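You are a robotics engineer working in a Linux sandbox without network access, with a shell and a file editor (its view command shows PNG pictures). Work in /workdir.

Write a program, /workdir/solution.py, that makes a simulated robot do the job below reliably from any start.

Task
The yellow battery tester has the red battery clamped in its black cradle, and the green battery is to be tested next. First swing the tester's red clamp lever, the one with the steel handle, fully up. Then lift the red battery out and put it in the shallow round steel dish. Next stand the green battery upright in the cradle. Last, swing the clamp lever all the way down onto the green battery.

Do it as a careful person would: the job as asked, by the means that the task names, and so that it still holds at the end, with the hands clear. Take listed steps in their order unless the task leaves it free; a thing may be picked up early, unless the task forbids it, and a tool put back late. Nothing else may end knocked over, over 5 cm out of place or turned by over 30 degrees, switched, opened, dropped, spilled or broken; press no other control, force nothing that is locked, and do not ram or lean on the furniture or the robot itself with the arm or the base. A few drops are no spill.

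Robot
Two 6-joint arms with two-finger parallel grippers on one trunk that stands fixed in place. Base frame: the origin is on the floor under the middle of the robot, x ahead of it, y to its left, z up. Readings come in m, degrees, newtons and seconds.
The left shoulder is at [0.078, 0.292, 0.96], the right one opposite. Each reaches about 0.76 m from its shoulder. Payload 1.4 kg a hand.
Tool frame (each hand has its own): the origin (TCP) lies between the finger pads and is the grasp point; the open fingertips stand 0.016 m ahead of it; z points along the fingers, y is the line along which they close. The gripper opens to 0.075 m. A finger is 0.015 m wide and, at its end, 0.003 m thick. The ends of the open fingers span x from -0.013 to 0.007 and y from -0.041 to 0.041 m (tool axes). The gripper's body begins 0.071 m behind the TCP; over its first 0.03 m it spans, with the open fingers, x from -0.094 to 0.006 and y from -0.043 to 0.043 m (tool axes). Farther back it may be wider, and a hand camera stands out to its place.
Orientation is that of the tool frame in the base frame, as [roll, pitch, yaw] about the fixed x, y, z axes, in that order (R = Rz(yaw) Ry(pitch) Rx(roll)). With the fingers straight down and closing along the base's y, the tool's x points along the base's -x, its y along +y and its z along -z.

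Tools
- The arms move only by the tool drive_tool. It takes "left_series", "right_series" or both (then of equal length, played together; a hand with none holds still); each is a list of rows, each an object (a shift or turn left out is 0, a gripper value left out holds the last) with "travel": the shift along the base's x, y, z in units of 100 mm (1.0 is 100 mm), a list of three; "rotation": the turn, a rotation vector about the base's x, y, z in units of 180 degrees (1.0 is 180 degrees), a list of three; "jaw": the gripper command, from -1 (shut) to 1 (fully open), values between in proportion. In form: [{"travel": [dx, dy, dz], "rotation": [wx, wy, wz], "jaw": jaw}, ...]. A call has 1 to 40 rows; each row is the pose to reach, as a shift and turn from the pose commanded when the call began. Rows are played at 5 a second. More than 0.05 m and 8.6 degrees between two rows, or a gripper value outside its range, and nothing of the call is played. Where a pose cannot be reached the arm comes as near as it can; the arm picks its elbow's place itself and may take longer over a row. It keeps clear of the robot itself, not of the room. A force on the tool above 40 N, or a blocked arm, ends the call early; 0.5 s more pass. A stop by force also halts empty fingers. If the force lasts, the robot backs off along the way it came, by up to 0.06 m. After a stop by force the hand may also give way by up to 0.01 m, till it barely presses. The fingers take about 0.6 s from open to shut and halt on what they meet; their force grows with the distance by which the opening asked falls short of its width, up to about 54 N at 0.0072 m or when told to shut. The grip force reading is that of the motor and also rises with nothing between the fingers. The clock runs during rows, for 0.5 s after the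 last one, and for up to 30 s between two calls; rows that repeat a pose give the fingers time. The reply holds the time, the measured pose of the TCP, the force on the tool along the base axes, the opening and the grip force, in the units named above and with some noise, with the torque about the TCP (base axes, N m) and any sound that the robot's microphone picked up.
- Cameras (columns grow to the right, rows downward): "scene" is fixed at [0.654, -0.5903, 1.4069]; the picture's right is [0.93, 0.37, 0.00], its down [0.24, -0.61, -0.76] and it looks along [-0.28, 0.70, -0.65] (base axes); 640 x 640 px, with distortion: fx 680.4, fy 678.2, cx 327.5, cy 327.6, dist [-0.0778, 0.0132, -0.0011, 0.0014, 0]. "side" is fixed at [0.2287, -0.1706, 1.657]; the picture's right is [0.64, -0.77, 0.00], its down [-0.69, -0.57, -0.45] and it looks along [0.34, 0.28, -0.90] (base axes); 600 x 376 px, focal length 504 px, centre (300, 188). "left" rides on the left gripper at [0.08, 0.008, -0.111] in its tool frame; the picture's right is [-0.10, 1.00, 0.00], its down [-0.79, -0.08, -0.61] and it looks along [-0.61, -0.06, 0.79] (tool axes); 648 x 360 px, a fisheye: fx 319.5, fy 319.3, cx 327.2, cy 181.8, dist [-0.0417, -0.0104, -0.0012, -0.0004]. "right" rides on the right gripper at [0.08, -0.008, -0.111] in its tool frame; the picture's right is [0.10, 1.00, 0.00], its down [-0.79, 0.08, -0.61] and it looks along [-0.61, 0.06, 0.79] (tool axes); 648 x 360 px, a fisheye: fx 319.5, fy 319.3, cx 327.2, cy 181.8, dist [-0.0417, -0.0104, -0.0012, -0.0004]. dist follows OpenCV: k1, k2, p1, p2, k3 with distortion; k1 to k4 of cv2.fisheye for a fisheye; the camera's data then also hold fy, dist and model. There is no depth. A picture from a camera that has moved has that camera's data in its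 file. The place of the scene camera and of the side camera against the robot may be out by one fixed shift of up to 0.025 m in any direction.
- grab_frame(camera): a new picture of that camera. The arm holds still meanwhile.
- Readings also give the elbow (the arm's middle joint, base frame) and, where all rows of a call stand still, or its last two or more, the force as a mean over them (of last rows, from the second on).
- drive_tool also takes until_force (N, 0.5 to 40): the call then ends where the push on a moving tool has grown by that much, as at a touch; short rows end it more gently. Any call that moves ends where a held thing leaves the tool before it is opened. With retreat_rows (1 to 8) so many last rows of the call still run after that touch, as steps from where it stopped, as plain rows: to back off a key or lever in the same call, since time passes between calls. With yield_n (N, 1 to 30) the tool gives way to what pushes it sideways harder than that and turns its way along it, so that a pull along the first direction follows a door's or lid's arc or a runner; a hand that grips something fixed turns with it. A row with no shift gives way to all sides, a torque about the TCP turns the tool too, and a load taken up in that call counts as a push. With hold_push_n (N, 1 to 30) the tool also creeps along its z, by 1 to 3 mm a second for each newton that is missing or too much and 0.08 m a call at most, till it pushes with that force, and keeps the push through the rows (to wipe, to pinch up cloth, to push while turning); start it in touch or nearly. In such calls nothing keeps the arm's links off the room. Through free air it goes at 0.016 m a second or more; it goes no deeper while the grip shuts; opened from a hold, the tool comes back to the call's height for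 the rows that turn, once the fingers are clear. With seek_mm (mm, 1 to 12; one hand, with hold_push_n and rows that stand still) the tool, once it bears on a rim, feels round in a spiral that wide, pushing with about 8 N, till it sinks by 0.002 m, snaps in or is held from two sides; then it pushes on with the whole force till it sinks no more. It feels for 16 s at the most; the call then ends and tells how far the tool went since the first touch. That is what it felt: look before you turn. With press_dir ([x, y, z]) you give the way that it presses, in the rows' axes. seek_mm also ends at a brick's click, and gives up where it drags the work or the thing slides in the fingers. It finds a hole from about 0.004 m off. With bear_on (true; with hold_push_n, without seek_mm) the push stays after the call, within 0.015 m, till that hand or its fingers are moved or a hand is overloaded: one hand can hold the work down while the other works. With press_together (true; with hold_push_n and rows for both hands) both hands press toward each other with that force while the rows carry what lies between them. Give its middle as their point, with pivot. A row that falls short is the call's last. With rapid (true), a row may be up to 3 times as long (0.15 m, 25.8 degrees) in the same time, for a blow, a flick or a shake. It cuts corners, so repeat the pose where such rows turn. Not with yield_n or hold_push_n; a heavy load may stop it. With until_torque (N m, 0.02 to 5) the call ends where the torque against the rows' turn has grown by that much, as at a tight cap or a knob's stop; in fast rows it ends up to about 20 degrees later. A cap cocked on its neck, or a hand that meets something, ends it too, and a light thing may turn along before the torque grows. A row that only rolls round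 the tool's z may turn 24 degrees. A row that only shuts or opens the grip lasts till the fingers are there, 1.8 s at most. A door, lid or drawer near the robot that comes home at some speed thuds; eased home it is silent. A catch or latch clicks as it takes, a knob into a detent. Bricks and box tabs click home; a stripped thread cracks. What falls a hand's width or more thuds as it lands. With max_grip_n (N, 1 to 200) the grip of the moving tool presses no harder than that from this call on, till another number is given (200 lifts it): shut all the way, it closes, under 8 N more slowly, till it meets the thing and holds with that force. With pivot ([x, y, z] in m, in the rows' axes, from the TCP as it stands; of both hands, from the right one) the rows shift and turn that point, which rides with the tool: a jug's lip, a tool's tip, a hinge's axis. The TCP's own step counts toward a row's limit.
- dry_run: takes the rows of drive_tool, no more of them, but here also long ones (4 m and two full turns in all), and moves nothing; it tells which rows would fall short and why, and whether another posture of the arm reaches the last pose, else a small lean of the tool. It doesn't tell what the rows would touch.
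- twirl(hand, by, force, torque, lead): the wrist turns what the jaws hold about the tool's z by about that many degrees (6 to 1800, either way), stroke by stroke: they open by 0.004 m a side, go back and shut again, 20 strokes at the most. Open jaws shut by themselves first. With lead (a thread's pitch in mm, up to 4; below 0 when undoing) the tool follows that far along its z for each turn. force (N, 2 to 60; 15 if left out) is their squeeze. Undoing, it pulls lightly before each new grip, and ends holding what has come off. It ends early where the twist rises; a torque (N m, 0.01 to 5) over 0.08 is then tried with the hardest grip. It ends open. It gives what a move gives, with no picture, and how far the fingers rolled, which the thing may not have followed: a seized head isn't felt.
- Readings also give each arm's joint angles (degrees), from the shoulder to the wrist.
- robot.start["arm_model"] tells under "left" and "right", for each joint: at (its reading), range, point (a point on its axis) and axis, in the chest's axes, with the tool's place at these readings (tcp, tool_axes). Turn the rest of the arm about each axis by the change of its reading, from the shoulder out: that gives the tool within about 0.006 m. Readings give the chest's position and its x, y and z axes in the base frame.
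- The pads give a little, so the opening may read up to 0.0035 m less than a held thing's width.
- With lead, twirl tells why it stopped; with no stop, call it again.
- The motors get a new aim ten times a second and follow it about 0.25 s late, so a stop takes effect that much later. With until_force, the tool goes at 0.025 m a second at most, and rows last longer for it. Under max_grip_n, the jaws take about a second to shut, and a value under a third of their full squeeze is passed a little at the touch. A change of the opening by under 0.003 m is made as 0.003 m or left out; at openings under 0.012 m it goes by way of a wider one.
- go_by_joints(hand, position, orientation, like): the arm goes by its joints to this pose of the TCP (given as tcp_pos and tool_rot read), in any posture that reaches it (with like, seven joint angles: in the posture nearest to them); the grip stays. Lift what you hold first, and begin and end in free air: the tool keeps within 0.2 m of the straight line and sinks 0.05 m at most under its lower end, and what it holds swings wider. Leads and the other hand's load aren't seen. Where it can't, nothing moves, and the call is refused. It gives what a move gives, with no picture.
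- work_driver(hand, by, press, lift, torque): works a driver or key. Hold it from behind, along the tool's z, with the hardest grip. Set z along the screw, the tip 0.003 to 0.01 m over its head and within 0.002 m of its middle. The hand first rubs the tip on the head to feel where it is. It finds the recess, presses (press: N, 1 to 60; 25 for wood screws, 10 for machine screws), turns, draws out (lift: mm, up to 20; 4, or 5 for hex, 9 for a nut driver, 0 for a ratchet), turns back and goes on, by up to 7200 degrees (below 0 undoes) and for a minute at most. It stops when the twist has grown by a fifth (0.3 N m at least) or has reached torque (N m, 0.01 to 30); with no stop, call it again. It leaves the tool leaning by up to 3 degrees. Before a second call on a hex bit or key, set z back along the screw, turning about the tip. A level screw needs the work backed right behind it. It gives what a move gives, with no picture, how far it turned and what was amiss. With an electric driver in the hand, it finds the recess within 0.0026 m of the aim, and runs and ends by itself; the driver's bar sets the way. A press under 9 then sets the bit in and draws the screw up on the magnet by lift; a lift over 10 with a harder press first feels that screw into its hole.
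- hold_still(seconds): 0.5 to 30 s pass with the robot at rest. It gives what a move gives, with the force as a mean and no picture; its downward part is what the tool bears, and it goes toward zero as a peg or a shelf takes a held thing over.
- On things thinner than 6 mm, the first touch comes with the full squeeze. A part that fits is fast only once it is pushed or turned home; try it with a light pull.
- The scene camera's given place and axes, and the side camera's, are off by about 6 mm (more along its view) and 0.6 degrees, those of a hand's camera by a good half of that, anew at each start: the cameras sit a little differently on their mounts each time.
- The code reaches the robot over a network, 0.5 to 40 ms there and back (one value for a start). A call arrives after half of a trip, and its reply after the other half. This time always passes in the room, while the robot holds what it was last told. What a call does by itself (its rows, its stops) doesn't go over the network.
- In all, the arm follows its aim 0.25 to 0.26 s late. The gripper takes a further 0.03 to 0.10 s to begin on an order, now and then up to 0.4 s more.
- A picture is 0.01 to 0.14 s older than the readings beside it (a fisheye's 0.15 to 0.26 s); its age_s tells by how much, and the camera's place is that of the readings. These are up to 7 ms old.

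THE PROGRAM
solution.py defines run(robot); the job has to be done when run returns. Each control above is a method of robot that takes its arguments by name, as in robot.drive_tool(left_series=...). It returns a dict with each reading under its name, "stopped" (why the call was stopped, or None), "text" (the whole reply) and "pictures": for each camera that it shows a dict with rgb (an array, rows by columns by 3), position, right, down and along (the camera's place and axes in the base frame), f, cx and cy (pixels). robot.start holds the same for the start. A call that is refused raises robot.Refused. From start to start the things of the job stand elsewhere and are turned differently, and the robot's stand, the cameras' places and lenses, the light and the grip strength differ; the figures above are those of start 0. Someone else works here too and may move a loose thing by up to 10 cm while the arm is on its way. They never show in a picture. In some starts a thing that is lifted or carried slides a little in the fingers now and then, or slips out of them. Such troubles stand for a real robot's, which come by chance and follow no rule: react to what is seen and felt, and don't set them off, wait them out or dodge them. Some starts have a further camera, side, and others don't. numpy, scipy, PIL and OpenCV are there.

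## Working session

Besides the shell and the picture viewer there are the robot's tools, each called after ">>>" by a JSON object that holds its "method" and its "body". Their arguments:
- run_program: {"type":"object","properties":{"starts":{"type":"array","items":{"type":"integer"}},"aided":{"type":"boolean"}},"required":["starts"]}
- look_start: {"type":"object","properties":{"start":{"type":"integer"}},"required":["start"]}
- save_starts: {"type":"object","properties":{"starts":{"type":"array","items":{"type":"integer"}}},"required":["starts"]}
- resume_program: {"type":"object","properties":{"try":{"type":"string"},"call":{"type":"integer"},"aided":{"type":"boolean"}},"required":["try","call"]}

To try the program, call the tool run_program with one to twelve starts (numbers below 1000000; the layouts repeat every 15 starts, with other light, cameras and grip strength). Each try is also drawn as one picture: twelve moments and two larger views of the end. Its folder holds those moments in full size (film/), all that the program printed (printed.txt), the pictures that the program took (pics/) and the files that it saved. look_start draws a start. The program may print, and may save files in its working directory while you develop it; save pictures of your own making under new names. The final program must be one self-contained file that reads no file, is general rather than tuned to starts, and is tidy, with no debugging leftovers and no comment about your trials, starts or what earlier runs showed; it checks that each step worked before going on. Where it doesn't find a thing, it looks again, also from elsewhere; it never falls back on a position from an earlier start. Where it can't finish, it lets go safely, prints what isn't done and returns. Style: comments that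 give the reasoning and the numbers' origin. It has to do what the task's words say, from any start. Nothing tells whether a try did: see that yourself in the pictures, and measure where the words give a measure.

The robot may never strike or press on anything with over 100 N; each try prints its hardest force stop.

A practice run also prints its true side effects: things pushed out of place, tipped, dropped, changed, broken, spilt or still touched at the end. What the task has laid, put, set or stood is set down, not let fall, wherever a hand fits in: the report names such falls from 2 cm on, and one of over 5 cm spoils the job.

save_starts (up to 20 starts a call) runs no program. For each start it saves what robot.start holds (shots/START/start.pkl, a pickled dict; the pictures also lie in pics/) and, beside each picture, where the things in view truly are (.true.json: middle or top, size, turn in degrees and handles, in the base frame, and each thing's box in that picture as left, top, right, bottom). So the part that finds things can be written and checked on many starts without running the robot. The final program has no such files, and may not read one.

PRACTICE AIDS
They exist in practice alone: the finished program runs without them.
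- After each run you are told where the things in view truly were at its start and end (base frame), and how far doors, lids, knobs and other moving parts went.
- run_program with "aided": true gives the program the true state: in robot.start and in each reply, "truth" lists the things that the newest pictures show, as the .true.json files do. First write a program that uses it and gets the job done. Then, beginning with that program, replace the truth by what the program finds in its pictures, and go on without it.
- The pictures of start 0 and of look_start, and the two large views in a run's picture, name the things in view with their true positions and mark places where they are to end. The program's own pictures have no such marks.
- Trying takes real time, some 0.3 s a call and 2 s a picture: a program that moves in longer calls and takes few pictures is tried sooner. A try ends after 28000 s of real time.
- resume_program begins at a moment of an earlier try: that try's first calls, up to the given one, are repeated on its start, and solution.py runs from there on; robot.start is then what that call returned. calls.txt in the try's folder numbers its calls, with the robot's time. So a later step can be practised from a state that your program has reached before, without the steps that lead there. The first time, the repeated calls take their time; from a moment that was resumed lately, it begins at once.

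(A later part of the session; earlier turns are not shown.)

```bash
cd /workdir && cat solution.py | sed -n 1,520p
```

```text
"""Changes the battery in the tester: lever up, red battery into the dish, green one in, lever down.

Seeing. The tester, its lever and the batteries are modelled as convex pieces of known size and paint. A pose is
found by fitting the model's paint edges to a picture; the steel dish is found by its two circles. The cameras'
stated places and the arms' readings are out by more than the cradle's play, so the tester serves as the
landmark for all of them, and a hand looks at it anew before each close move.

Moving. The joints are soft and sticky and the force reading is coarse, so the moves are planned in joint angles
that lead by friction and sag, and forces are set and felt as the joints' lag behind their command.

Working. Each round clears the hands, finds everything anew, and does the first step that the pictures show to be
left. That checks the step before it, and also takes care of a battery that slipped or a thing that was moved.
"""

from collections import namedtuple
from functools import cached_property
from itertools import islice, product

import cv2
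import numpy as np
from scipy.ndimage import gaussian_filter1d, map_coordinates
from scipy.spatial import ConvexHull
from scipy.spatial.transform import Rotation

# ---------------------------------------------------------------- poses (4 x 4 matrices)

UP = np.array([0.0, 0.0, 1.0])


def pose(position=(0, 0, 0), rotation=np.eye(3)):
    T = np.eye(4)
    T[:3, :3], T[:3, 3] = rotation, position
    return T


def turn(axes, degrees):
    return Rotation.from_euler(axes, degrees, degrees=True).as_matrix()


def spin(vector):
    return Rotation.from_rotvec(vector).as_matrix()


def spin_of(R):
    return Rotation.from_matrix(R).as_rotvec()


def inv(T):
    return pose(-T[:3, :3].T @ T[:3, 3], T[:3, :3].T)


def apply(T, points):
    return np.asarray(points, float) @ T[:3, :3].T + T[:3, 3]


def shifted(T, by):
    return pose(T[:3, 3] + by, T[:3, :3])


def backed(T, distance):
    """A tool pose drawn back along its fingers."""
    return shifted(T, -distance * T[:3, 2])


def with_point(rotation, tool_point, point):
    """The tool pose with that rotation which has `tool_point` at `point`."""
    return pose(point - rotation @ tool_point, rotation)


def unit(v):
    return v / (np.linalg.norm(v, axis=-1, keepdims=True) + 1e-12)


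def bearing(v):
    return np.degrees(np.arctan2(v[1], v[0]))


def lean(T):
    """Degrees between a pose's z and the vertical."""
    return np.degrees(np.arccos(np.clip(T[2, 2], -1, 1)))


def apart(a, b):
    """The level distance between two points."""
    return np.hypot(a[0] - b[0], a[1] - b[1])


def gap(A, B):
    """Shift and rotation vector that take pose A to pose B."""
    return B[:3, 3] - A[:3, 3], spin_of(B[:3, :3] @ A[:3, :3].T)


def part_way(A, B, share):
    shift, rotation = gap(A, B)
    return pose(A[:3, 3] + share * shift, spin(share * rotation) @ A[:3, :3])


def aim(tilt, yaw):
    """Fingers closing level, leaning `tilt` degrees from straight down toward the bearing `yaw`."""
    return turn("z", yaw) @ turn("y", 180 - tilt)


# ---------------------------------------------------------------- shapes

PAINTS = ["yellow", "red", "green", "dark"]  # paints whose edges can be measured


class Solid:
    """A convex piece of one paint. "plain" shows no paint; "unknown" hides whatever is behind it."""

    def __init__(self, paint, corners):
        self.paint, self.corners = paint, np.asarray(corners, float)
        self.faces = np.unique(ConvexHull(self.corners).equations.round(7), axis=0)

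    def depth(self, origin, rays):
        """Distance along each ray to the solid; infinite where the ray misses it."""
        slope = rays @ self.faces[:, :3].T
        slope[slope == 0] = 1e-12
        t = -(self.faces[:, :3] @ origin + self.faces[:, 3]) / slope
        enter, leave = np.where(slope < 0, t, 0).max(1), np.where(slope > 0, t, np.inf).min(1)
        return np.where(enter < leave, enter, np.inf)

    def distance(self, points):
        """How far the points lie outside (a little too low off edges); below 0 inside."""
        return (points @ self.faces[:, :3].T + self.faces[:, 3]).max(1)

    @cached_property
    def cloud(self):
        """Points on the surface, about 8 mm apart."""
        axes = [np.linspace(low, high, int((high - low) / 0.008) + 2)
                for low, high in zip(self.corners.min(0), self.corners.max(0))]
        grid = np.stack(np.meshgrid(*axes), -1).reshape(-1, 3)
        return np.vstack([self.corners[::3], grid[np.abs(self.distance(grid) + 0.002) < 0.003]])


def block(paint, xs, ys, zs, radius=0.0):
    """A box between these limits, its edges rounded by `radius`."""
    centres = np.array([(x, y, z) for x in xs for y in ys for z in zs], float)
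    if radius == 0:
        return Solid(paint, centres)
    outward = np.sign(centres - centres.mean(0))
    octant = unit(np.array([(i, j, 3 - i - j) for i in range(4) for j in range(4 - i)], float))
    return Solid(paint, (centres[:, None] + radius * outward[:, None] * (octant - 1)).reshape(-1, 3))


def drum(paint, x, y, *rings, sides=32):
    """A round upright piece from its (radius, height) rings."""
    angles = np.arange(sides) * 2 * np.pi / sides
    return Solid(paint, [(x + r * np.cos(a), y + r * np.sin(a), z) for r, z in rings for a in angles])


def placed(solids, T):
    return [Solid(solid.paint, apply(T, solid.corners)) for solid in solids]


# Sizes in m, measured on the things themselves. The tester's frame has its origin on the bench
# under the middle of the cradle, x from the cradle to the lever's post, and z up.
BENCH = 0.78  # height of the bench top
TESTER_TOP, CRADLE_FLOOR, CRADLE_RIM = 0.0222, 0.027, 0.039
HINGE = np.array([0.037, 0.0, 0.094])
LEVER_UP = 100.0  # degrees from lying on a battery to the upper stop
CELL_RADIUS, CELL_LENGTH = 0.0164, 0.0582  # a D cell without its plus nub
NUB_HEIGHT = 0.002
CELL_WEIGHT = 1.3  # N
DISH_RIM, DISH_HEIGHT, DISH_BASE, DISH_FLOOR = 0.0615, 0.027, 0.040, 0.004

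TESTER_MIDDLE = np.array([0.021, -0.044, 0.015])
BUTTON = np.array([-0.0122, -0.0844, 0.0357])
TESTER = [
    block("yellow", (-0.0342, 0.076), (-0.1192, 0.031), (0, TESTER_TOP), radius=0.006),
    *[block("plain", xs, ys, (TESTER_TOP, CRADLE_RIM)) for side in ((-0.0238, -0.019), (0.019, 0.0238))
      for xs, ys in ((side, (-0.0238, 0.0238)), ((-0.0238, 0.0238), side))],  # the cradle's walls
    block("plain", (-0.019, 0.019), (-0.019, 0.019), (TESTER_TOP, CRADLE_FLOOR)),
    block("plain", (0.0322, 0.0426), (-0.0068, 0.0068), (TESTER_TOP, 0.092)),  # post
    drum("plain", 0.041, -0.0793, (0.0292, TESTER_TOP), (0.0292, 0.0315)),  # dial
    drum("plain", *BUTTON[:2], (0.0133, TESTER_TOP), (0.0133, 0.0253)),  # the test button's collar
    drum("red", *BUTTON[:2], (0.0096, 0.0253), (0.0096, BUTTON[2])),
    *[drum("plain", 0.0563, y, (0.0087, TESTER_TOP), (0.0087, 0.024), (0.003, 0.031), sides=16)
      for y in (0.006, -0.024)],  # lamps
]
# The lever's frame has its origin in the hinge, and is the tester's when the lever is down.
LEVER = [
    block("red", (-0.0502, 0.0), (-0.0083, 0.0083), (-0.001, 0.0025)),
    drum("plain", -0.037, 0, (0.0075, -0.007), (0.0075, -0.001), sides=16),  # brass contact
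    *[block("plain", xs, (-0.0034, 0.0034), (0.0025, 0.026)) for xs in ((-0.0495, -0.043), (-0.0155, -0.009))],
    Solid("plain", [(x, y, z) for y in (-0.0034, 0.0034)
                    for x, z in ((-0.0495, 0.026), (-0.040, 0.0335), (-0.0185, 0.0335), (-0.009, 0.026))]),
]
# A battery's frame has its origin in its middle and z toward its plus end.
CELL = {paint: [drum(paint, 0, 0, (CELL_RADIUS - 0.001, -CELL_LENGTH / 2), (CELL_RADIUS, 0.001 - CELL_LENGTH / 2),
                     (CELL_RADIUS, CELL_LENGTH / 2 - 0.001), (CELL_RADIUS - 0.001, CELL_LENGTH / 2))]
        for paint in ("red", "green")}


def lever_pose(tester, angle):
    return tester @ pose(HINGE, turn("y", angle))


def gripper(opening, paint="unknown"):
    """The two wedge-shaped fingers and the slide behind them, in the tool's frame."""
    solids = [block("unknown", (-0.094, 0.008), (-opening / 2 - 0.032, opening / 2 + 0.032), (-0.1, -0.038))]
    for side in (-1, 1):
        # Cross-sections from the tip back: z, inner face, outer face, far edge.
        cuts = [[(x, side * (opening / 2 + y), z)
                 for x, y in ((0.006, inner), (0.006, outer), (far, inner), (far, inner + 0.002))]
                for z, inner, outer, far in ((0.0165, 0.0001, 0.0034, -0.0048), (-0.003, 0.0001, 0.0056, -0.0212),
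                                             (-0.04, 0.0046, 0.0198, -0.0545))]
        solids += [Solid(paint, cuts[0] + cuts[1]), Solid(paint, cuts[1] + cuts[2])]
    return solids


# What else of a hand can touch things, from the robot's description and pictures of the other hand.
HAND_BODY = [
    block("unknown", (-0.094, 0.008), (-0.055, 0.055), (-0.105, -0.062)),
    block("unknown", (-0.085, 0.0), (-0.04, 0.04), (-0.24, -0.105)),  # wrist
    block("unknown", (0.0, 0.1), (-0.02, 0.02), (-0.133, -0.1)),  # the camera on its stalk
]
DISH_WALL = drum("plain", 0, 0, (DISH_RIM, DISH_HEIGHT), ((DISH_BASE + DISH_RIM) / 2, DISH_HEIGHT / 2),
                 sides=48).corners

# ---------------------------------------------------------------- pictures


class View:
    """One picture with its lens, its place and a map of each paint's strength."""

    def __init__(self, picture, camera):
        self.camera, self.rgb = camera, np.asarray(picture["rgb"], np.float32)
        axes = np.array([picture["right"], picture["down"], picture["along"]], float).T
        self.T = pose(picture["position"], Rotation.from_matrix(axes).as_matrix())
        self.f = np.array([picture["f"], picture.get("fy", picture["f"])], float)
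        self.centre = np.array([picture["cx"], picture["cy"]], float)
        self.fisheye = picture.get("model") == "fisheye"
        self.dist = np.array(picture.get("dist", np.zeros(5)), float)
        self.size = np.array(self.rgb.shape[1::-1])
        self.blockers = []  # (solids, pose) of what is known to stand in the way

        # Most of the room is grey, so the middling colour of the paler pixels is the cast.
        flat = self.rgb[::4, ::4].reshape(-1, 3)
        top = flat.max(1)
        pale = flat[(top > 50) & (top < 245) & (flat.min(1) > 0.6 * top)]
        if len(pale) > 100:
            self.rgb = self.rgb / np.median(pale / pale.mean(1, keepdims=True), axis=0).astype(np.float32)
        r, g, b = np.moveaxis(cv2.GaussianBlur(self.rgb, (0, 0), 0.6), 2, 0)
        top = np.maximum(np.maximum(r, g), b)
        self.grey = (r + g + b) / 3
        # Differences of channels are linear in a blurred edge's mix, which keeps the edge in place.
        self.paint = {"yellow": np.minimum(r, g) - b, "red": r - np.maximum(g, b),
                      "green": g - np.maximum(r, b), "dark": -self.grey}
        # 1 is the least that counts as paint; glancing light pales it to half that along an edge.
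        self.strength = {"yellow": self.paint["yellow"] / (0.33 * top + 5) * (g > 0.68 * r) * (g < 1.1 * r),
                         "red": self.paint["red"] / (0.36 * top + 5),
                         "green": self.paint["green"] / (0.15 * top + 4)}
        self.mask = {paint: strength > 1 for paint, strength in self.strength.items()}

    def pixels(self, points):
        """Pixels of points given in the camera's axes."""
        x, y, z = np.moveaxis(points, -1, 0)
        k = self.dist
        if self.fisheye:
            r = np.hypot(x, y) + 1e-12
            t = np.minimum(np.arctan2(r, z), 1.5)
            s = t * (1 + t**2 * (k[0] + t**2 * (k[1] + t**2 * (k[2] + t**2 * k[3])))) / r
            u, v = s * x, s * y
        else:
            z = np.maximum(z, 0.5 * np.hypot(x, y) + 1e-9)  # the lens formula folds back far outside
            x, y = x / z, y / z
            r2 = x * x + y * y
            s = 1 + r2 * (k[0] + r2 * (k[1] + r2 * k[4]))
            u = s * x + 2 * k[2] * x * y + k[3] * (r2 + 2 * x * x)
            v = s * y + k[2] * (r2 + 2 * y * y) + 2 * k[3] * x * y
        return np.stack([u, v], -1) * self.f + self.centre

    def rays(self, pixels):
        """Directions of pixels in the camera's axes."""
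        K = np.array([[self.f[0], 0, self.centre[0]], [0, self.f[1], self.centre[1]], [0, 0, 1]])
        undistort = cv2.fisheye.undistortPoints if self.fisheye else cv2.undistortPoints
        flat = undistort(np.asarray(pixels, float).reshape(-1, 1, 2), K, self.dist).reshape(-1, 2)
        return unit(np.c_[flat, np.ones(len(flat))])

    def project(self, points):
        return self.pixels(apply(inv(self.T), points))

    def on_level(self, pixel, height):
        """Where a pixel's ray comes down to that height, or None if it doesn't."""
        ray = self.T[:3, :3] @ self.rays(pixel)[0]
        reach = (height - self.T[2, 3]) / min(ray[2], -1e-9)
        return self.T[:3, 3] + reach * ray if 0.03 < reach < 2.5 else None

    def inside(self, pixels, margin=2):
        ok = ((pixels >= margin) & (pixels <= self.size - 1 - margin)).all(-1)
        if self.fisheye:  # the lens's circle ends at about one focal length from the centre
            ok &= np.linalg.norm((pixels - self.centre) / self.f, axis=-1) < 0.98
        return ok

    def first_hit(self, pieces, pixels):
        """For each pixel the index of the nearest of these (solid, pose) pairs, -1 for none, and its distance."""
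        rays = self.rays(pixels) @ self.T[:3, :3].T
        nearest, index = np.full(len(rays), np.inf), np.full(len(rays), -1)
        for i, (solid, T) in enumerate(pieces):
            depth = solid.depth(apply(inv(T), self.T[:3, 3]), rays @ T[:3, :3])
            index[depth < nearest] = i
            nearest = np.minimum(nearest, depth)
        return index, nearest

    def scene(self, solids, T, others=()):
        return [(s, P) for group, P in [(solids, T), *others, *self.blockers] for s in group]

    def outline(self, solid, T, spacing):
        """Points on a solid's outline: ends of their edge, share along it, pixels, outward normals."""
        corners = apply(inv(self.T) @ T, solid.corners)
        if corners[:, 2].min() < 0.004:
            return None
        a = cv2.convexHull((1000 * corners[:, :2] / corners[:, 2:]).astype(np.float32), returnPoints=False)[:, 0]
        b = np.roll(a, -1)
        ends = np.r_[0, np.cumsum(np.linalg.norm(self.pixels(corners[b]) - self.pixels(corners[a]), axis=1))]
        along = np.arange(spacing / 2, min(ends[-1], 3000), spacing)
        if len(along) < 3:
            return None
        k = np.searchsorted(ends, along) - 1
        share = ((along - ends[k]) / (ends[k + 1] - ends[k]))[:, None]
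        a, b = a[k], b[k]
        points = corners[a] + share * (corners[b] - corners[a])
        pixels = self.pixels(points)
        tangent = unit(self.pixels(points + 1e-4 * unit(corners[b] - corners[a])) - pixels)
        return a, b, share, pixels, np.c_[tangent[:, 1], -tangent[:, 0]]

    def edges(self, solids, T, others=(), spacing=3.0):
        """The paint edges that a thing at T would show: points on it, normals, and the paint inside."""
        pieces = self.scene(solids, T, others)
        paints = np.array([s.paint for s, _ in pieces] + ["room"])
        rows = []
        for i, solid in enumerate(solids):
            line = self.outline(solid, T, spacing) if solid.paint != "unknown" else None
            if line is not None:
                a, b, share, pixels, normals = line
                points = solid.corners[a] + share * (solid.corners[b] - solid.corners[a])
                rows.append(np.c_[np.full(len(a), i), points, pixels, normals][self.inside(pixels, 4)])
        rows = np.vstack(rows) if rows else np.zeros((0, 8))
        if len(rows) == 0:
            return np.zeros((0, 3)), np.zeros((0, 2)), np.array([], str)
        own, points, pixels, normals = rows[:, 0].astype(int), rows[:, 1:4], rows[:, 4:6], rows[:, 6:8]
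        probes = np.vstack([pixels + d * normals for d in (-2.5, -0.7, 0.7, 2.5)])
        hits, depths = (values.reshape(4, -1) for values in self.first_hit(pieces, probes))
        behind = depths > np.linalg.norm(apply(T, points) - self.T[:3, 3], axis=1) + 0.015
        deep, inner, outer, far = np.where((paints[hits] == "unknown") & behind, "room", paints[hits])
        inner_shows, outer_shows = np.isin(inner, PAINTS), np.isin(outer, PAINTS)
        keep = (hits[1] == own) & (inner != outer) & (deep == inner) & (far == outer) & (outer != "unknown")
        keep &= inner_shows | (outer_shows & (hits[2] < len(solids)))  # other things may have moved
        normals = np.where(inner_shows[:, None], normals, -normals)
        return points[keep], normals[keep], np.where(inner_shows, inner, outer)[keep]

    def find_edges(self, pixels, normals, paints, reach):
        """Offsets along the normals at which each paint ends, and which of them were found."""
        steps = np.arange(-reach - 3, reach + 3.01, 0.5)
        where = pixels[:, None] + steps[None, :, None] * normals[:, None]
        offsets, found = np.zeros(len(pixels)), np.zeros(len(pixels), bool)
        for paint in set(paints):
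            k = np.flatnonzero(paints == paint)
            at = [where[k, :, 1], where[k, :, 0]]
            fall = -gaussian_filter1d(map_coordinates(self.paint[paint], at, order=1, mode="nearest"),
                                      1.4, axis=1, order=1)
            peaks = (fall[:, 6:-6] >= np.maximum(fall[:, 5:-7], fall[:, 7:-5])) & (fall[:, 6:-6] > 1.2)
            worth = peaks * fall[:, 6:-6] * np.exp(-0.5 * (steps[6:-6] / reach) ** 2)
            if paint in self.mask:  # the paint must show just inside, and should be gone just outside
                shown = np.clip(2 * map_coordinates(self.strength[paint], at, order=1, mode="nearest") - 0.9, 0, 1)
                worth *= np.maximum(shown[:, 3:-9], shown[:, 1:-11]) * (1.25 - shown[:, 11:-1])
            j, n = worth.argmax(1) + 6, np.arange(len(k))
            before, peak, after = fall[n, j - 1], fall[n, j], fall[n, j + 1]
            bend = np.minimum(before - 2 * peak + after, -1e-6)
            offsets[k] = steps[j] + 0.5 * np.clip(0.5 * (before - after) / bend, -1, 1)
            found[k] = worth.max(1) > 0
        return offsets, found

    def fit(self, solids, guess, slack, others=(), reaches=(14, 10, 7, 5, 3, 3, 2, 2), start=None, spacing=3.0):
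        """Pose near `guess` at which a thing's paint edges lie on those of the picture.

        slack: how far the guess may be out, along (m) and about (degrees) the thing's own axes.
        Returns the pose, the share of its edges that are matched, and their number.
        """
        slack = np.r_[slack[:3], np.radians(slack[3:])]
        T = guess if start is None else start
        share = count = 0
        for reach in reaches:
            points, normals, paints = self.edges(solids, T, others, spacing)
            if len(points) < 8:
                return T, 0.0, 0
            pixels = self.project(apply(T, points))
            offsets, found = self.find_edges(pixels, normals, paints, reach)
            nudges = [pose(d[:3], spin(d[3:])) for d in 1e-5 * np.eye(6)]
            J = np.stack([((self.project(apply(T @ N, points)) - pixels) * normals).sum(1) / 1e-5
                          for N in nudges], 1)
            astray = inv(guess) @ T
            astray = np.r_[astray[:3, 3], spin_of(astray[:3, :3])]
            step, scale = np.zeros(6), max(0.7, reach / 4)
            for _ in range(6):
                # Neighbouring points err together, so each counts as if it were 2 px uncertain.
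                weight = found / (1 + ((offsets - J @ step) / scale) ** 2) / max(2.0, scale) ** 2
                step = np.linalg.solve(J.T @ (J * weight[:, None]) + np.diag(slack ** -2),
                                       J.T @ (weight * offsets) - astray / slack ** 2)
            T = T @ pose(step[:3], spin(step[3:]))
            count = int((found & (np.abs(offsets - J @ step) < 1.3)).sum())
            share = count / len(points)
        return T, share, count

    def draw(self, solids, T, others):
        """The paint that the camera would see about a thing: its box in the picture, paints, and which are its own."""
        lines = [line[3] for line in (self.outline(s, T, 4.0) for s in solids) if line is not None]
        if not lines:
            return None
        low = np.clip(np.vstack(lines).min(0) - 6, 0, self.size).astype(int)
        high = np.clip(np.vstack(lines).max(0) + 7, 0, self.size).astype(int)
        if (high - low).min() < 8:
            return None
        stride = max(1, int(np.sqrt(np.prod(high - low) / 1500)))
        u, v = np.meshgrid(np.arange(low[0], high[0], stride), np.arange(low[1], high[1], stride))
        pieces = self.scene(solids, T, others)
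        hits = self.first_hit(pieces, np.c_[u.ravel(), v.ravel()] + (stride - 1) / 2)[0].reshape(u.shape)
        hits = hits.repeat(stride, 0).repeat(stride, 1)[:high[1] - low[1], :high[0] - low[0]]
        paints = np.array([s.paint for s, _ in pieces] + ["room"])[hits]
        return np.s_[low[1]:high[1], low[0]:high[0]], paints, (hits >= 0) & (hits < len(solids))

    def agreement(self, solids, T, others=()):
        """From 0 to 1: how well the patches of paint of a thing at T cover those in the picture."""
        drawing = self.draw(solids, T, others)
        if drawing is None:
            return 0.0
        box, paints, own = drawing
        both = either = 0
        for paint in {s.paint for s in solids} & set(self.mask):
            mine, seen = own & (paints == paint), self.mask[paint][box]
            both += (mine & seen).sum()
            either += (mine | (seen & (paints != paint) & (paints != "unknown"))).sum()
        return both / (either + 10)

    def slide(self, solids, T, reach, others=()):
        """Moves a thing across the picture, by up to `reach` pixels, to where its paint is seen."""
        drawing = self.draw(solids, T, others)
        if drawing is None or drawing[2].sum() < 20:
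            return T
        (rows, columns), paints, own = drawing
        score = np.zeros((2 * reach + 1,) * 2, np.float32)
        for paint in {s.paint for s in solids} & set(self.mask):
            stencil = np.select([own & (paints == paint), (paints == paint) | (paints == "unknown")], [1, 0], -0.7)
            seen = np.pad(self.mask[paint], reach)[rows.start:rows.stop + 2 * reach,
                                                   columns.start:columns.stop + 2 * reach]
            score += cv2.matchTemplate(seen.astype(np.float32), stencil.astype(np.float32), cv2.TM_CCORR)
        away = np.hypot(*np.mgrid[-reach:reach + 1, -reach:reach + 1]) / reach
        dv, du = np.unravel_index((score * (1 - 0.15 * away) - away).argmax(), score.shape)
        middle = np.argwhere(own).mean(0)[::-1] + (columns.start, rows.start)
        before, after = self.rays([middle, middle + (du - reach, dv - reach)]) @ self.T[:3, :3].T
        return shifted(T, (after - before) * np.linalg.norm(T[:3, 3] - self.T[:3, 3]))

    def locate(self, solids, guess, slack, others=(), reach=40, spacing=3.0):
        """Like fit, for a guess that may be `reach` pixels out; the best of several beginnings."""
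        tries = [self.fit(solids, guess, slack, others, (6, 4, 3, 2, 2), spacing=spacing)]
        if tries[0][1] < 0.9:
            near = self.slide(solids, guess, reach, others)
            sight = near[:3, 3] - self.T[:3, 3]
            for farther in (0, 0.08, -0.08):
                tries.append(self.fit(solids, guess, slack, others, start=shifted(near, farther * sight),
                                      spacing=spacing))
                if tries[-1][1] > 0.85:
                    break
        return max(tries, key=lambda t: t[1] * t[2])

    def cover(self, others):
        """A mask of the pixels that these things and the blockers take up."""
        mask = np.zeros(self.grey.shape, np.uint8)
        for solid, T in self.scene([], None, others):
            line = self.outline(solid, T, 3.0)
            if line is not None:
                cv2.fillPoly(mask, [line[3].round().astype(np.int32)], 1)
        return cv2.dilate(mask, np.ones((5, 5), np.uint8))


# ---------------------------------------------------------------- finding things

WORK_AREA = np.array([[0.18, -0.6], [0.86, 0.6]])  # the part of the bench that the arms reach
DISH_AREA = np.array([[0.18, -0.55], [0.72, 0.55]])  # and where they can set a battery down


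def in_work_area(point):
    return point is not None and (WORK_AREA[0] < point[:2]).all() and (point[:2] < WORK_AREA[1]).all()


def blobs(view, paint, height, smallest, largest):
    """Patches of a paint with about the right area (m^2), as points at that height over the bench."""
    mask = cv2.morphologyEx(view.mask[paint].astype(np.uint8), cv2.MORPH_CLOSE, np.ones((3, 3), np.uint8))
    _, _, stats, centres = cv2.connectedComponentsWithStats(mask)
    for pixels, centre in zip(stats[1:, cv2.CC_STAT_AREA], centres[1:]):
        point = view.on_level(centre, BENCH + height) if pixels > 40 and view.inside(centre) else None
        if in_work_area(point):
            if smallest < pixels * (np.linalg.norm(point - view.T[:3, 3]) / view.f[0]) ** 2 < largest:
                yield centre, point


def upright(T):
    """The same place and heading, standing on the bench."""
    return pose((T[0, 3], T[1, 3], BENCH), turn("z", bearing(T[:3, 0])))


def tester_parts(tester, angle, cell=None):
    """What stands on the tester, as (solids, pose) pairs."""
    parts = [(LEVER, lever_pose(tester, angle))]
    if cell:
        parts.append((CELL[cell], seat(tester)))
    return parts


def seat(tester):
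    """The pose of a battery that stands in the cradle."""
    return tester @ pose((0, 0, CRADLE_FLOOR + CELL_LENGTH / 2))


def find_tester(view, angle, cell, slack):
    """The tester at any place and heading in one view: (pose, matched edge points), or None."""
    best = None
    for _, point in blobs(view, "yellow", 0.02, 0.002, 0.03):
        guesses = []
```

```bash
cd /workdir && sed -n 520,1010p solution.py
```

```text
        guesses = []
        for yaw in range(-180, 180, 15):
            T = pose(rotation=turn("z", yaw))
            T = upright(shifted(T, point - apply(T, TESTER_MIDDLE)))
            T = view.slide(TESTER, T, 30, tester_parts(T, angle, cell))
            guesses.append((view.agreement(TESTER, T, tester_parts(T, angle, cell)), T))
        for _, T in sorted(guesses, key=lambda guess: -guess[0])[:3]:
            for reaches in ((12, 9, 7, 5), (5, 3, 2, 2)):  # what stands on it moves along between rounds
                T, share, count = view.fit(TESTER, upright(T), slack, tester_parts(T, angle, cell), reaches, T)
            if share > 0.7 and count > 50 and (best is None or count * share > best[0]):
                best = (count * share, T, count)
    return best and best[1:]


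def find_lever(view, tester, others):
    """The lever's angle and its merit, or None: its red plate is fitted with only the hinge free."""
    slack = [0.0006] * 3 + [0.3, 30, 0.3]
    likely = sorted(range(0, 110, 6), key=lambda a: -view.agreement(LEVER, lever_pose(tester, a), others))[:3]
    fits = [view.fit(LEVER, lever_pose(tester, a), slack, others, (6, 4, 3, 2, 2), spacing=1.5) for a in likely]
    T, share, count = max(fits, key=lambda fit: fit[1] * fit[2])
    along = tester[:3, :3].T @ T[:3, 0]
    return (np.degrees(np.arctan2(-along[2], along[0])), share) if share > 0.6 and count > 12 else None


def cell_pose(middle, axis):
    side = unit(np.cross(axis, (1, 0, 0) if abs(axis[2]) > 0.7 else UP))
    return pose(middle, np.c_[np.cross(side, axis), side, axis])


def fit_cell(view, paint, guess, others, shift=0.012, lean=3.0, reach=40):
    """A battery near a guess: (pose, merit up to about 1), or None.

    From a slant a standing battery has the outline of a fallen one, so a nub on top adds to its merit.
    Its whole outline has 40 points or more; one that is mostly hidden has less merit.
    """
    T, share, count = view.locate(CELL[paint], guess, [shift] * 3 + [lean, lean, 1], others, reach, spacing=2.0)
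    merit = share * view.agreement(CELL[paint], T, others) - 0.02 * max(26 - count, 0)
    if share > 0.55 and count > 11 and merit > 0.48:  # a fallen one's lower edge is lost in its shadow
        return T, merit + (0.03 + 0.12 * plus_end(view, paint, T, others) if T[2, 2] > 0.9 else 0)
    return None


def find_cells(view, paint, others):
    """Every battery of that paint in one view, standing or lying: a list of (pose, merit)."""
    found = []
    for pixel, _ in blobs(view, paint, 0.025, 0.0002, 0.005):
        guesses = []
        for height, axis in [(CELL_LENGTH / 2, UP)] + [(CELL_RADIUS, turn("z", a)[:, 0]) for a in range(0, 180, 20)]:
            middle = view.on_level(pixel, BENCH + height)
            if middle is not None:
                T = view.slide(CELL[paint], cell_pose(middle, axis), 25, others)
                guesses.append((view.agreement(CELL[paint], T, others), T))
        best = sorted(guesses[1:], key=lambda guess: -guess[0])[:2]
        fits = [fit_cell(view, paint, T, others, lean=3.0 if T[2, 2] > 0.7 else 8.0, reach=15)
                for agreement, T in guesses[:1] + best if agreement > 0.4]
        if any(fits):
            found.append(max(filter(None, fits), key=lambda fit: fit[1]))
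    return found


def plus_end(view, paint, cell, others):
    """+1 if a battery's z points to its plus end, -1 if to the other, 0 if this view doesn't tell.

    The plus end's steel nub takes up a third of the middle 18 mm; the minus end is painted all over.
    """
    facing = cell[:3, 2] @ unit(view.T[:3, 3] - cell[:3, 3])
    end = int(np.sign(facing))
    x, y = np.mgrid[-0.012:0.0121:0.001, -0.012:0.0121:0.001].reshape(2, -1)
    points = np.c_[x, y, np.full(len(x), end * CELL_LENGTH / 2)][np.hypot(x, y) < 0.0125]
    pixels, middle = view.project(apply(cell, points)), np.hypot(*points[:, :2].T) < 0.009
    if abs(facing) < 0.45 or not view.inside(pixels).all():
        return 0
    if view.first_hit(view.scene(CELL[paint], cell, others), pixels[middle])[0].any():
        return 0
    strength = map_coordinates(view.strength[paint], pixels.T[::-1], order=1)
    usual = np.median(strength[~middle])
    bare = np.mean(strength[middle] < 0.55 * usual)
    return 0 if usual < 0.8 else end if 0.12 < bare < 0.6 else -end if bare < 0.03 else 0


def ring_scores(view, xs, ys, radius, height, hidden):
    """For each place on a level grid, how much of a circle about it lies on edges that run its way."""
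    grid = np.stack([*np.meshgrid(xs, ys), np.full((len(ys), len(xs)), height)], -1)
    pixels = view.project(grid).astype(np.float32)
    grey = np.log(cv2.GaussianBlur(view.grey, (0, 0), 0.7) + 25)
    du, dv = (cv2.remap(cv2.Sobel(grey, cv2.CV_32F, *d) / 8, pixels, None, cv2.INTER_LINEAR) for d in ((1, 0), (0, 1)))
    by_y, by_x = np.gradient(pixels, axis=(0, 1))
    slope = (du * by_x[..., 0] + dv * by_x[..., 1]) + 1j * (du * by_y[..., 0] + dv * by_y[..., 1])
    shown = view.inside(pixels) & (cv2.remap(hidden, pixels, None, cv2.INTER_NEAREST) == 0)
    # With doubled angles, bright and dark edges count alike and the bench's straight slots cancel out.
    edge = shown * np.minimum(np.hypot(du, dv) / 0.025, 1) * np.exp(2j * np.angle(slope))
    cell = xs[1] - xs[0]
    n = int(radius / cell) + 4
    y, x = np.mgrid[-n:n + 1, -n:n + 1] * cell
    ring = np.exp(-0.5 * ((np.hypot(x, y) - radius) / 0.0013) ** 2)
    ring /= ring.sum()

    def around(values, kernel):
        return cv2.filter2D(values.astype(np.float32), -1, kernel.astype(np.float32), borderType=cv2.BORDER_CONSTANT)

    twice = 2 * np.arctan2(y, x)
    total = around(edge.real, ring * np.cos(twice)) + around(edge.imag, ring * np.sin(twice))
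    return total / np.maximum(around(shown, ring), 0.7)


def find_dish(view, others, area):
    """The middle of the dish's underside and its score: the best match of its rim and its floor's edge."""
    step, margin = 0.0015, 45  # the margin, in steps, leaves room for the rim
    xs, ys = (np.arange(low - margin * step, high + margin * step, step) for low, high in area.T)
    hidden = view.cover(others)
    score = (0.6 * ring_scores(view, xs, ys, DISH_RIM, BENCH + DISH_HEIGHT, hidden)
             + 0.4 * ring_scores(view, xs, ys, DISH_BASE, BENCH + DISH_FLOOR, hidden))[margin:-margin, margin:-margin]
    j, i = np.unravel_index(score.argmax(), score.shape)
    return np.array([xs[margin + i], ys[margin + j], BENCH]), float(score[j, i])

# ---------------------------------------------------------------- the arms

WIDEST = 0.075  # the jaws' full opening
JOINTS = [0, 1, 3, 4, 5, 6]  # the third of the seven readings is no joint
# From the joints' lag behind their command: N m per radian under load, and the lag that friction leaves.
STIFFNESS = np.array([80.0, 80.0, 80.0, 10.0, 10.0, 10.0])
FRICTION_LAG = np.radians([0.22, 0.65, 0.55, 0.42, 0.4, 0.35])
MOST_LEAD = 0.075  # at 0.09 to 0.1 m behind its command a hand counts as blocked
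# The robot keeps a hand's camera off its own body: x and z up to which its beam counts, and a shoulder's radius.
BEAM, SHOULDER = (0.16, 0.88), 0.08


class Trouble(Exception):
    """A step didn't work; the text says what was seen."""


class Arm:
    """The joints of one arm, from the robot's own model."""

    def __init__(self, model, chest):
        self.at = np.radians(model["at"])[JOINTS]
        self.low, self.high = np.radians(model["range"])[JOINTS].T
        self.points = apply(chest, model["point"])[JOINTS]
        self.axes = unit(np.array(model["axis"])[JOINTS] @ chest[:3, :3].T)
        self.tool = chest @ pose(model["tcp"], Rotation.from_matrix(np.transpose(model["tool_axes"])).as_matrix())

    def forward(self, angles):
        """Tool poses, Jacobians and the joints' places for rows of joint angles."""
        T = np.tile(np.eye(4), (len(angles), 1, 1))
        points, axes = [], []
        for k in range(6):
            points.append(T[:, :3, :3] @ self.points[k] + T[:, :3, 3])
            axes.append(T[:, :3, :3] @ self.axes[k])
            joint = np.tile(np.eye(4), (len(angles), 1, 1))
            joint[:, :3, :3] = spin(np.outer(angles[:, k] - self.at[k], self.axes[k]))
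            joint[:, :3, 3] = self.points[k] - joint[:, :3, :3] @ self.points[k]
            T = T @ joint
        T = T @ self.tool
        points, axes = np.stack(points, 2), np.stack(axes, 2)
        return T, np.concatenate([np.cross(axes, T[:, :3, 3:] - points, axis=1), axes], 1), points

    def inverse(self, poses):
        """Joint angles for these poses, and the degrees that each has to spare (below 0: out of reach)."""
        poses = np.asarray(poses)
        angles = np.tile(np.radians([0.0, 45, 60, 50, 90, 0]), (len(poses), 1))  # elbow up, wrist straight
        heading = np.arctan2(*(poses[:, :2, 3] - self.points[0, :2]).T[::-1])
        angles[:, 0] = heading * self.axes[0, 2]
        weight = np.array([1, 1, 1, 0.2, 0.2, 0.2])
        for _ in range(40):
            T, J, _ = self.forward(angles)
            error = weight * np.c_[poses[:, :3, 3] - T[:, :3, 3],
                                   spin_of(poses[:, :3, :3] @ T[:, :3, :3].transpose(0, 2, 1))]
            if np.abs(error).max() < 1e-5:
                break
            Jt = (J * weight[:, None]).transpose(0, 2, 1)
            step = np.linalg.solve(Jt @ Jt.transpose(0, 2, 1) + 2e-5 * np.eye(6), Jt @ error[..., None])[..., 0]
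            step *= np.minimum(1, 0.35 / (np.abs(step).max(1, keepdims=True) + 1e-12))
            angles = np.clip(angles + step, self.low - 0.1, self.high + 0.1)
        spare = np.degrees(np.minimum(angles - self.low, self.high - angles)).min(1)
        return angles, np.where(np.abs(error).max(1) < 5e-4, spare, -10.0)


def between(start, waypoints, step):
    """Poses on straight lines through the waypoints, at most `step` and 5 degrees apart."""
    poses = []
    for end in waypoints:
        shift, rotation = gap(start, end)
        n = int(np.ceil(max(1, np.linalg.norm(shift) / step, np.degrees(np.linalg.norm(rotation)) / 5)))
        poses += [part_way(start, end, i / n) for i in range(1, n + 1)]
        start = end
    return poses


class Hand:
    """One arm with its gripper and camera.

    The readings are some millimetres and degrees out. `offset` and `twist`, measured with the hand's
    camera, turn them into the pose that the tool really has among the things on the bench.
    """

    def __init__(self, robot, side):
        self.robot, self.side, self.reply = robot, side, robot.start
        self.arm = Arm(robot.start["arm_model"][side],
                       pose(robot.start["chest position"], np.transpose(robot.start["chest axes"])))
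        self.offset, self.twist, self.located = np.zeros(3), np.eye(3), False
        self.lens = View(robot.start["pictures"][side], side)
        self.mount, self.mount_known = inv(self.reading) @ self.lens.T, False
        self.friction = np.array([-FRICTION_LAG, FRICTION_LAG])  # each joint's lag going down and going up
        self.command = self.angles  # where the joints were last told to be
        self.strain = np.zeros(6)  # how far of that is a lead that makes the hand bear on something
        self.other = None
        self.gripping = False
        self.carrying = None  # the paint of the battery in the jaws
        self.cell = np.eye(4)  # and its pose in the tool's frame

    def mirrored(self, x, y, z, tilt, yaw):
        sign = 1 if self.side == "left" else -1
        return pose((x, sign * y, z), aim(tilt, sign * yaw))

    def value(self, name):
        return np.array(self.reply[f"{self.side}_{name}"], float)

    @property
    def reading(self):
        return pose(self.value("tcp_pos"), turn("xyz", self.value("tool_rot")))

    @property
    def pose(self):
        return shifted(self.reading @ pose(rotation=self.twist), self.offset)

    @property
    def position(self):
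        return self.pose[:3, 3]

    @property
    def angles(self):
        return self.arm.inverse([self.reading])[0][0]

    @property
    def opening(self):
        return float(self.value("opening"))

    def correct(self, true_pose):
        read = self.reading
        self.offset, self.twist = true_pose[:3, 3] - read[:3, 3], read[:3, :3].T @ true_pose[:3, :3]
        self.located = True

    def solve(self, poses):
        return self.arm.inverse([shifted(T, -self.offset) @ pose(rotation=self.twist.T) for T in poses])

    def spare(self, poses):
        """For planning: the joints' degrees to spare, or less near full stretch or near the robot's body.

        An elbow bent by 27 degrees has only 3 mm of reach left, and friction rules the arm there.
        """
        angles, spare = self.solve(poses)
        camera = np.array([apply(T, HAND_BODY[-1].corners) for T in poses]) - self.offset
        room = np.minimum((camera[..., ::2] - BEAM).max(2),
                          np.linalg.norm(camera - self.arm.points[1], axis=2) - SHOULDER).min(1)
        return np.min([spare, (np.degrees(angles[:, 2]) - 27) / 2, room / 0.002], axis=0)

    def silhouette(self, T):
        """What the arm and the hand hide from a camera when the tool is at T; the links are 0.1 m thick."""
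        joints = self.arm.forward(self.solve([T])[0])[2][0].T
        ball = 0.05 * unit(np.array([step for step in product((-1, 0, 1), repeat=3) if any(step)]))
        links = [Solid("unknown", np.vstack([a + ball, b + ball])) for a, b in zip(joints[1:4], joints[2:5])]
        return [(links, np.eye(4)), (gripper(self.opening) + HAND_BODY, T)]

    def sweep(self, start, end, lift=0.0):
        """Poses from one to the other with the joints turning evenly, which keeps them within their limits.

        lift: degrees by which the shoulder raises the whole arm meanwhile, which costs no reach.
        """
        first, last = self.solve([start, end])[0]
        up = np.radians([0, -lift, 0, 0, 0, 0])
        legs = [np.linspace(a, b, int(np.abs(b - a).max() / np.radians(8)) + 2)[1:]
                for a, b in ((first, first + up), (first + up, last + up), (last + up, last)) if (a != b).any()]
        poses = self.arm.forward(np.vstack([first, *legs]))[0][1:-1]
        return [shifted(T @ pose(rotation=self.twist), self.offset) for T in poses] + [end]

    def in_view(self, T, points):
        """The share of these points that the hand's camera has in its picture when the tool is at T."""
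        return self.lens.inside(self.lens.pixels(apply(inv(T @ self.mount), points)), 10).mean()

    def calibrate(self, view):
        """Finds the camera's true place on the hand from the outline of the open fingers."""
        view.T, view.blockers = self.pose @ self.mount, []
        fingers = gripper(self.opening, "dark")
        slack = [0.004] * 3 + [0.3] * 3  # the stated error of the mount
        fits = [view.fit(fingers, self.pose, slack, reaches=(reach, 12, 8, 6, 4, 3, 2, 2)) for reach in (12, 24)]
        T, share, _ = max(fits, key=lambda fit: fit[1])
        if share > 0.75:
            self.mount, self.mount_known = inv(T) @ view.T, True

    def see(self, picture=None):
        """A view through this hand's camera; the picture lags, so the hand must have come to rest."""
        view = View(picture or self.robot.grab_frame(camera=self.side)["pictures"][self.side], self.side)
        if not self.mount_known and self.opening > 0.06:
            self.calibrate(view)
        view.T, view.blockers = self.pose @ self.mount, [(gripper(max(self.opening, 0.001)), self.pose)]
        return view

    def send(self, steps, opening=None):
        """Plays (shift, rotation vector) rows, each counted from the present command."""
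        jaw = {} if opening is None else {"jaw": float(np.clip(2 * opening / WIDEST - 1, -1, 1))}
        rows = [{"travel": (10 * d).tolist(), "rotation": (w / np.pi).tolist(), **jaw} for d, w in steps]
        self.reply = self.other.reply = self.robot.drive_tool(**{f"{self.side}_series": rows})
        short = "out of reach" in self.reply["text"]
        for hand in (self, self.other):
            if self.reply["stopped"] or short and hand is self:  # the command is then back where the arm is
                hand.command, hand.strain = hand.angles, np.zeros(6)
        if self.carrying and self.opening < 1.4 * CELL_RADIUS:
            paint, self.carrying = self.carrying, None
            raise Trouble(f"the {paint} battery left the fingers")
        if self.reply["stopped"] or short:
            raise Trouble(f"the {self.side} arm didn't finish a move ({self.reply['stopped'] or 'out of reach'})")

    def grip(self, down_to=0.0):
        """Shuts the jaws, but no further than that opening; returns the width of what they hold."""
        self.gripping = True
        self.send([(np.zeros(3), np.zeros(3))] * 3, down_to)
        return self.opening

    def release(self):
        """Takes the strain off, and opens the jaws by 13 mm a side."""
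        self.strain = self.strain + self.sag([self.angles])[0]
        self.gripping, self.carrying = False, None
        self.relax()
        self.send([(np.zeros(3), np.zeros(3))] * 3, self.opening + 0.026)

    def sag(self, angles):
        """How far the weight of what is carried pulls each joint back, for rows of joint angles."""
        return self.arm.forward(np.array(angles))[1][:, 2] * (CELL_WEIGHT if self.carrying else 0) / STIFFNESS

    def move(self, *waypoints, step=0.015, touching=False, push=None, torque=(0, 0, 0), opening=None):
        """Moves through the waypoints, each joint's command leading by its friction and its sag.

        touching: what the hand falls short is remembered as strain, to be taken back by a later push.
        push, torque: what the tool is to exert at the end; the soft joints' commands have to lead for that.
        """
        poses = between(self.pose, waypoints, step)
        angles, spare = self.solve([self.pose] + poses)
        if spare[1:].min() < min(spare[0], 0) - 1.5:
            raise Trouble(f"the {self.side} arm can't reach there")
        strain = self.strain
        if push is not None:
            J = self.arm.forward(angles[-1:])[1][0]
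            strain = J.T @ np.r_[push, torque] / STIFFNESS
            strain *= min(1, MOST_LEAD / (np.linalg.norm(J[:3] @ strain) + 1e-9))
        sag = self.sag(angles)
        commands, lag = [self.command], self.command - self.strain - sag[0] - angles[0]
        for i in range(1, len(angles)):
            # A joint that hardly has to move isn't pushed through its friction, or it would hunt.
            heed = np.clip((angles[i] - angles[i - 1]) / np.radians(0.06), -1, 1)
            lag = lag + np.abs(heed) * (np.where(heed > 0, self.friction[1], self.friction[0]) - lag)
            commands.append(angles[i] + lag + sag[i] + self.strain + (strain - self.strain) * i / len(poses))
        # At 3 degrees a joint and row the arm doesn't swing, and a row stays under the limit of 0.05 m.
        rows = [row for a, b in zip(commands, commands[1:])
                for row in np.linspace(a, b, int(np.abs(b - a).max() / np.radians(3)) + 2)[1:]]
        for i in range(0, len(rows), 38):
            base, *part = self.arm.forward(np.array([self.command] + rows[i:i + 38]))[0]
            self.command = rows[i:i + 38][-1]
            self.send([gap(base, row) for row in part + part[-1:] * 2], opening)  # two rows to come to rest
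        behind = self.command - strain - sag[-1] - self.angles
        self.strain = strain + touching * (behind - np.clip(behind, *self.friction))
        if not touching and push is None:  # friction varies, also with the load, so it is learnt on the way
            limits = np.array([[-3.0, -0.1], [0.1, 3.0]])[..., None] * FRICTION_LAG
            for known, (low, high) in zip(self.friction, limits):
                known += 0.6 * (np.abs(lag - known) < 0.1 * FRICTION_LAG) * (np.clip(behind, low, high) - known)

    def go(self, *waypoints, within=0.002, **options):
        """Moves in free air, and takes out what is left of the error at the end."""
        self.move(*waypoints, **options)
        for _ in range(4):
            shift, rotation = gap(self.pose, waypoints[-1])
            if np.linalg.norm(shift) < within and np.linalg.norm(rotation) < np.radians(2):
                break
            self.move(waypoints[-1], step=0.006)

    def relax(self):
        """Takes the command back to where the hand is, so that it doesn't jump when it lets go."""
        if self.strain.any():
            try:
                self.move(self.pose, push=np.zeros(3))
            finally:
                self.strain = np.zeros(6)


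# ---------------------------------------------------------------- what is known about the bench


# Free bench to set a battery down on meanwhile: where the hands work the lever from.
BEFORE_TESTER = [(x, y, 0.0) for x in (-0.09, -0.15) for y in (0.03, 0.11, -0.05)]


class Bench:
    """Where the things are, in a frame that the first sight of the tester fixes."""

    def __init__(self, hands):
        self.hands = hands
        self.tester = None
        self.home = None  # where the tester stood before the hands touched it
        self.angle = 0.0  # of the lever
        self.cells = {"red": None, "green": None}
        self.dish = None
        self.spots = []  # BEFORE_TESTER in the bench's frame

    def holder(self, paint):
        return next((hand for hand in self.hands if hand.carrying == paint), None)

    def cell(self, paint):
        holder = self.holder(paint)
        return holder.pose @ holder.cell if holder else self.cells[paint]

    def loose(self, paint):
        return self.cells[paint] is not None and not self.holder(paint)

    def seated(self, paint):
        """Whether that battery stands in the cradle; on its rim it would be 12 mm higher."""
        if not self.loose(paint):
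            return False
        T, home = self.cells[paint], seat(self.tester)
        return apart(T[:3, 3], home[:3, 3]) < 0.01 and abs(T[2, 3] - home[2, 3]) < 0.007 and lean(T) < 10

    def in_dish(self, paint):
        return (self.loose(paint) and self.dish is not None
                and apart(self.cells[paint][:3, 3], self.dish) < DISH_BASE - 0.005)

    def grounded(self, view, T):
        """A battery seen from afar, moved along the line of sight to the first thing that it can rest on."""
        sight = T[:3, 3] - view.T[:3, 3]
        height = BENCH + CELL_LENGTH / 2 * abs(T[2, 2]) + CELL_RADIUS * np.hypot(*T[:2, 2])
        for floor in (CRADLE_RIM, TESTER_TOP, DISH_FLOOR, 0):
            rest = shifted(T, sight * np.clip((height + floor - T[2, 3]) / min(sight[2], -1e-6), -0.07, 0.07))
            under = apply(inv(self.tester), rest[:3, 3]) * (1, 1, 0)
            if {CRADLE_RIM: np.abs(under).max() < 0.024,
                TESTER_TOP: TESTER[0].distance(np.array([under + 0.01 * UP]))[0] < 0,
                DISH_FLOOR: self.dish is not None and apart(rest[:3, 3], self.dish) < DISH_BASE}.get(floor, True):
                return rest

    def move_tester(self, T):
        if self.tester is None:  # till it is looked for, the red battery is taken to be where the task says
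            self.tester, self.cells["red"], self.spots = T, seat(T), apply(T, BEFORE_TESTER)
        for paint in self.cells:
            if self.seated(paint):
                self.cells[paint] = T @ inv(self.tester) @ self.cells[paint]
        self.tester = T

    def things(self, *but):
        """The painted things, other than those named, as (solids, pose) pairs."""
        if self.tester is None:
            return []
        things = {"tester": (TESTER, self.tester), "lever": (LEVER, lever_pose(self.tester, self.angle))}
        things.update({paint: (CELL[paint], self.cell(paint)) for paint in self.cells})
        return [thing for name, thing in things.items() if name not in but and thing[1] is not None]

    def among_tools(self, poses):
        """Whether a hand's body gets low behind the tester, where other tools stand that aren't modelled."""
        corners = np.vstack([apply(T, solid.corners) for T in poses for solid in HAND_BODY])
        limit = self.home[0, 3] + 0.06 if self.home is not None else -np.inf
        return ((corners[:, 0] > limit) & (corners[:, 2] < BENCH + 0.1)).any()

    def obstacles(self, hand, *but):
        """Points all over the other hand and the known things that aren't in this one."""
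        things = self.things(*but, hand.carrying) + [(hand_solids(hand.other.opening), hand.other.pose)]
        points = [apply(T, solid.cloud) for solids, T in things for solid in solids]
        if self.dish is not None:
            points.append(DISH_WALL + self.dish)
        return np.vstack(points)


def clearance(solids, poses, obstacles, floor=BENCH):
    """The least room between solids at these poses and the obstacles or the bench."""
    least = np.inf
    for T in poses:
        points = apply(inv(T), obstacles)
        points = points[np.linalg.norm(points, axis=1) < 0.26]
        for solid in solids:
            least = min(least, apply(T, solid.corners)[:, 2].min() - floor, solid.distance(points).min(initial=np.inf))
    return least


def hand_solids(opening):
    return gripper(opening)[1:] + HAND_BODY


def stands(cell):
    return lean(cell) < 15


def grip_pose(cell, tilt, yaw):
    """The tool's pose for taking a battery; for a fallen one, `yaw` counts from the bearing of its plus end.

    A standing one is held 13 mm above its middle: it hangs steady, and the fingertips clear the cradle.
    A fallen one is held 4 mm above its axis, so that the fingertips clear the bench.
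    """
```

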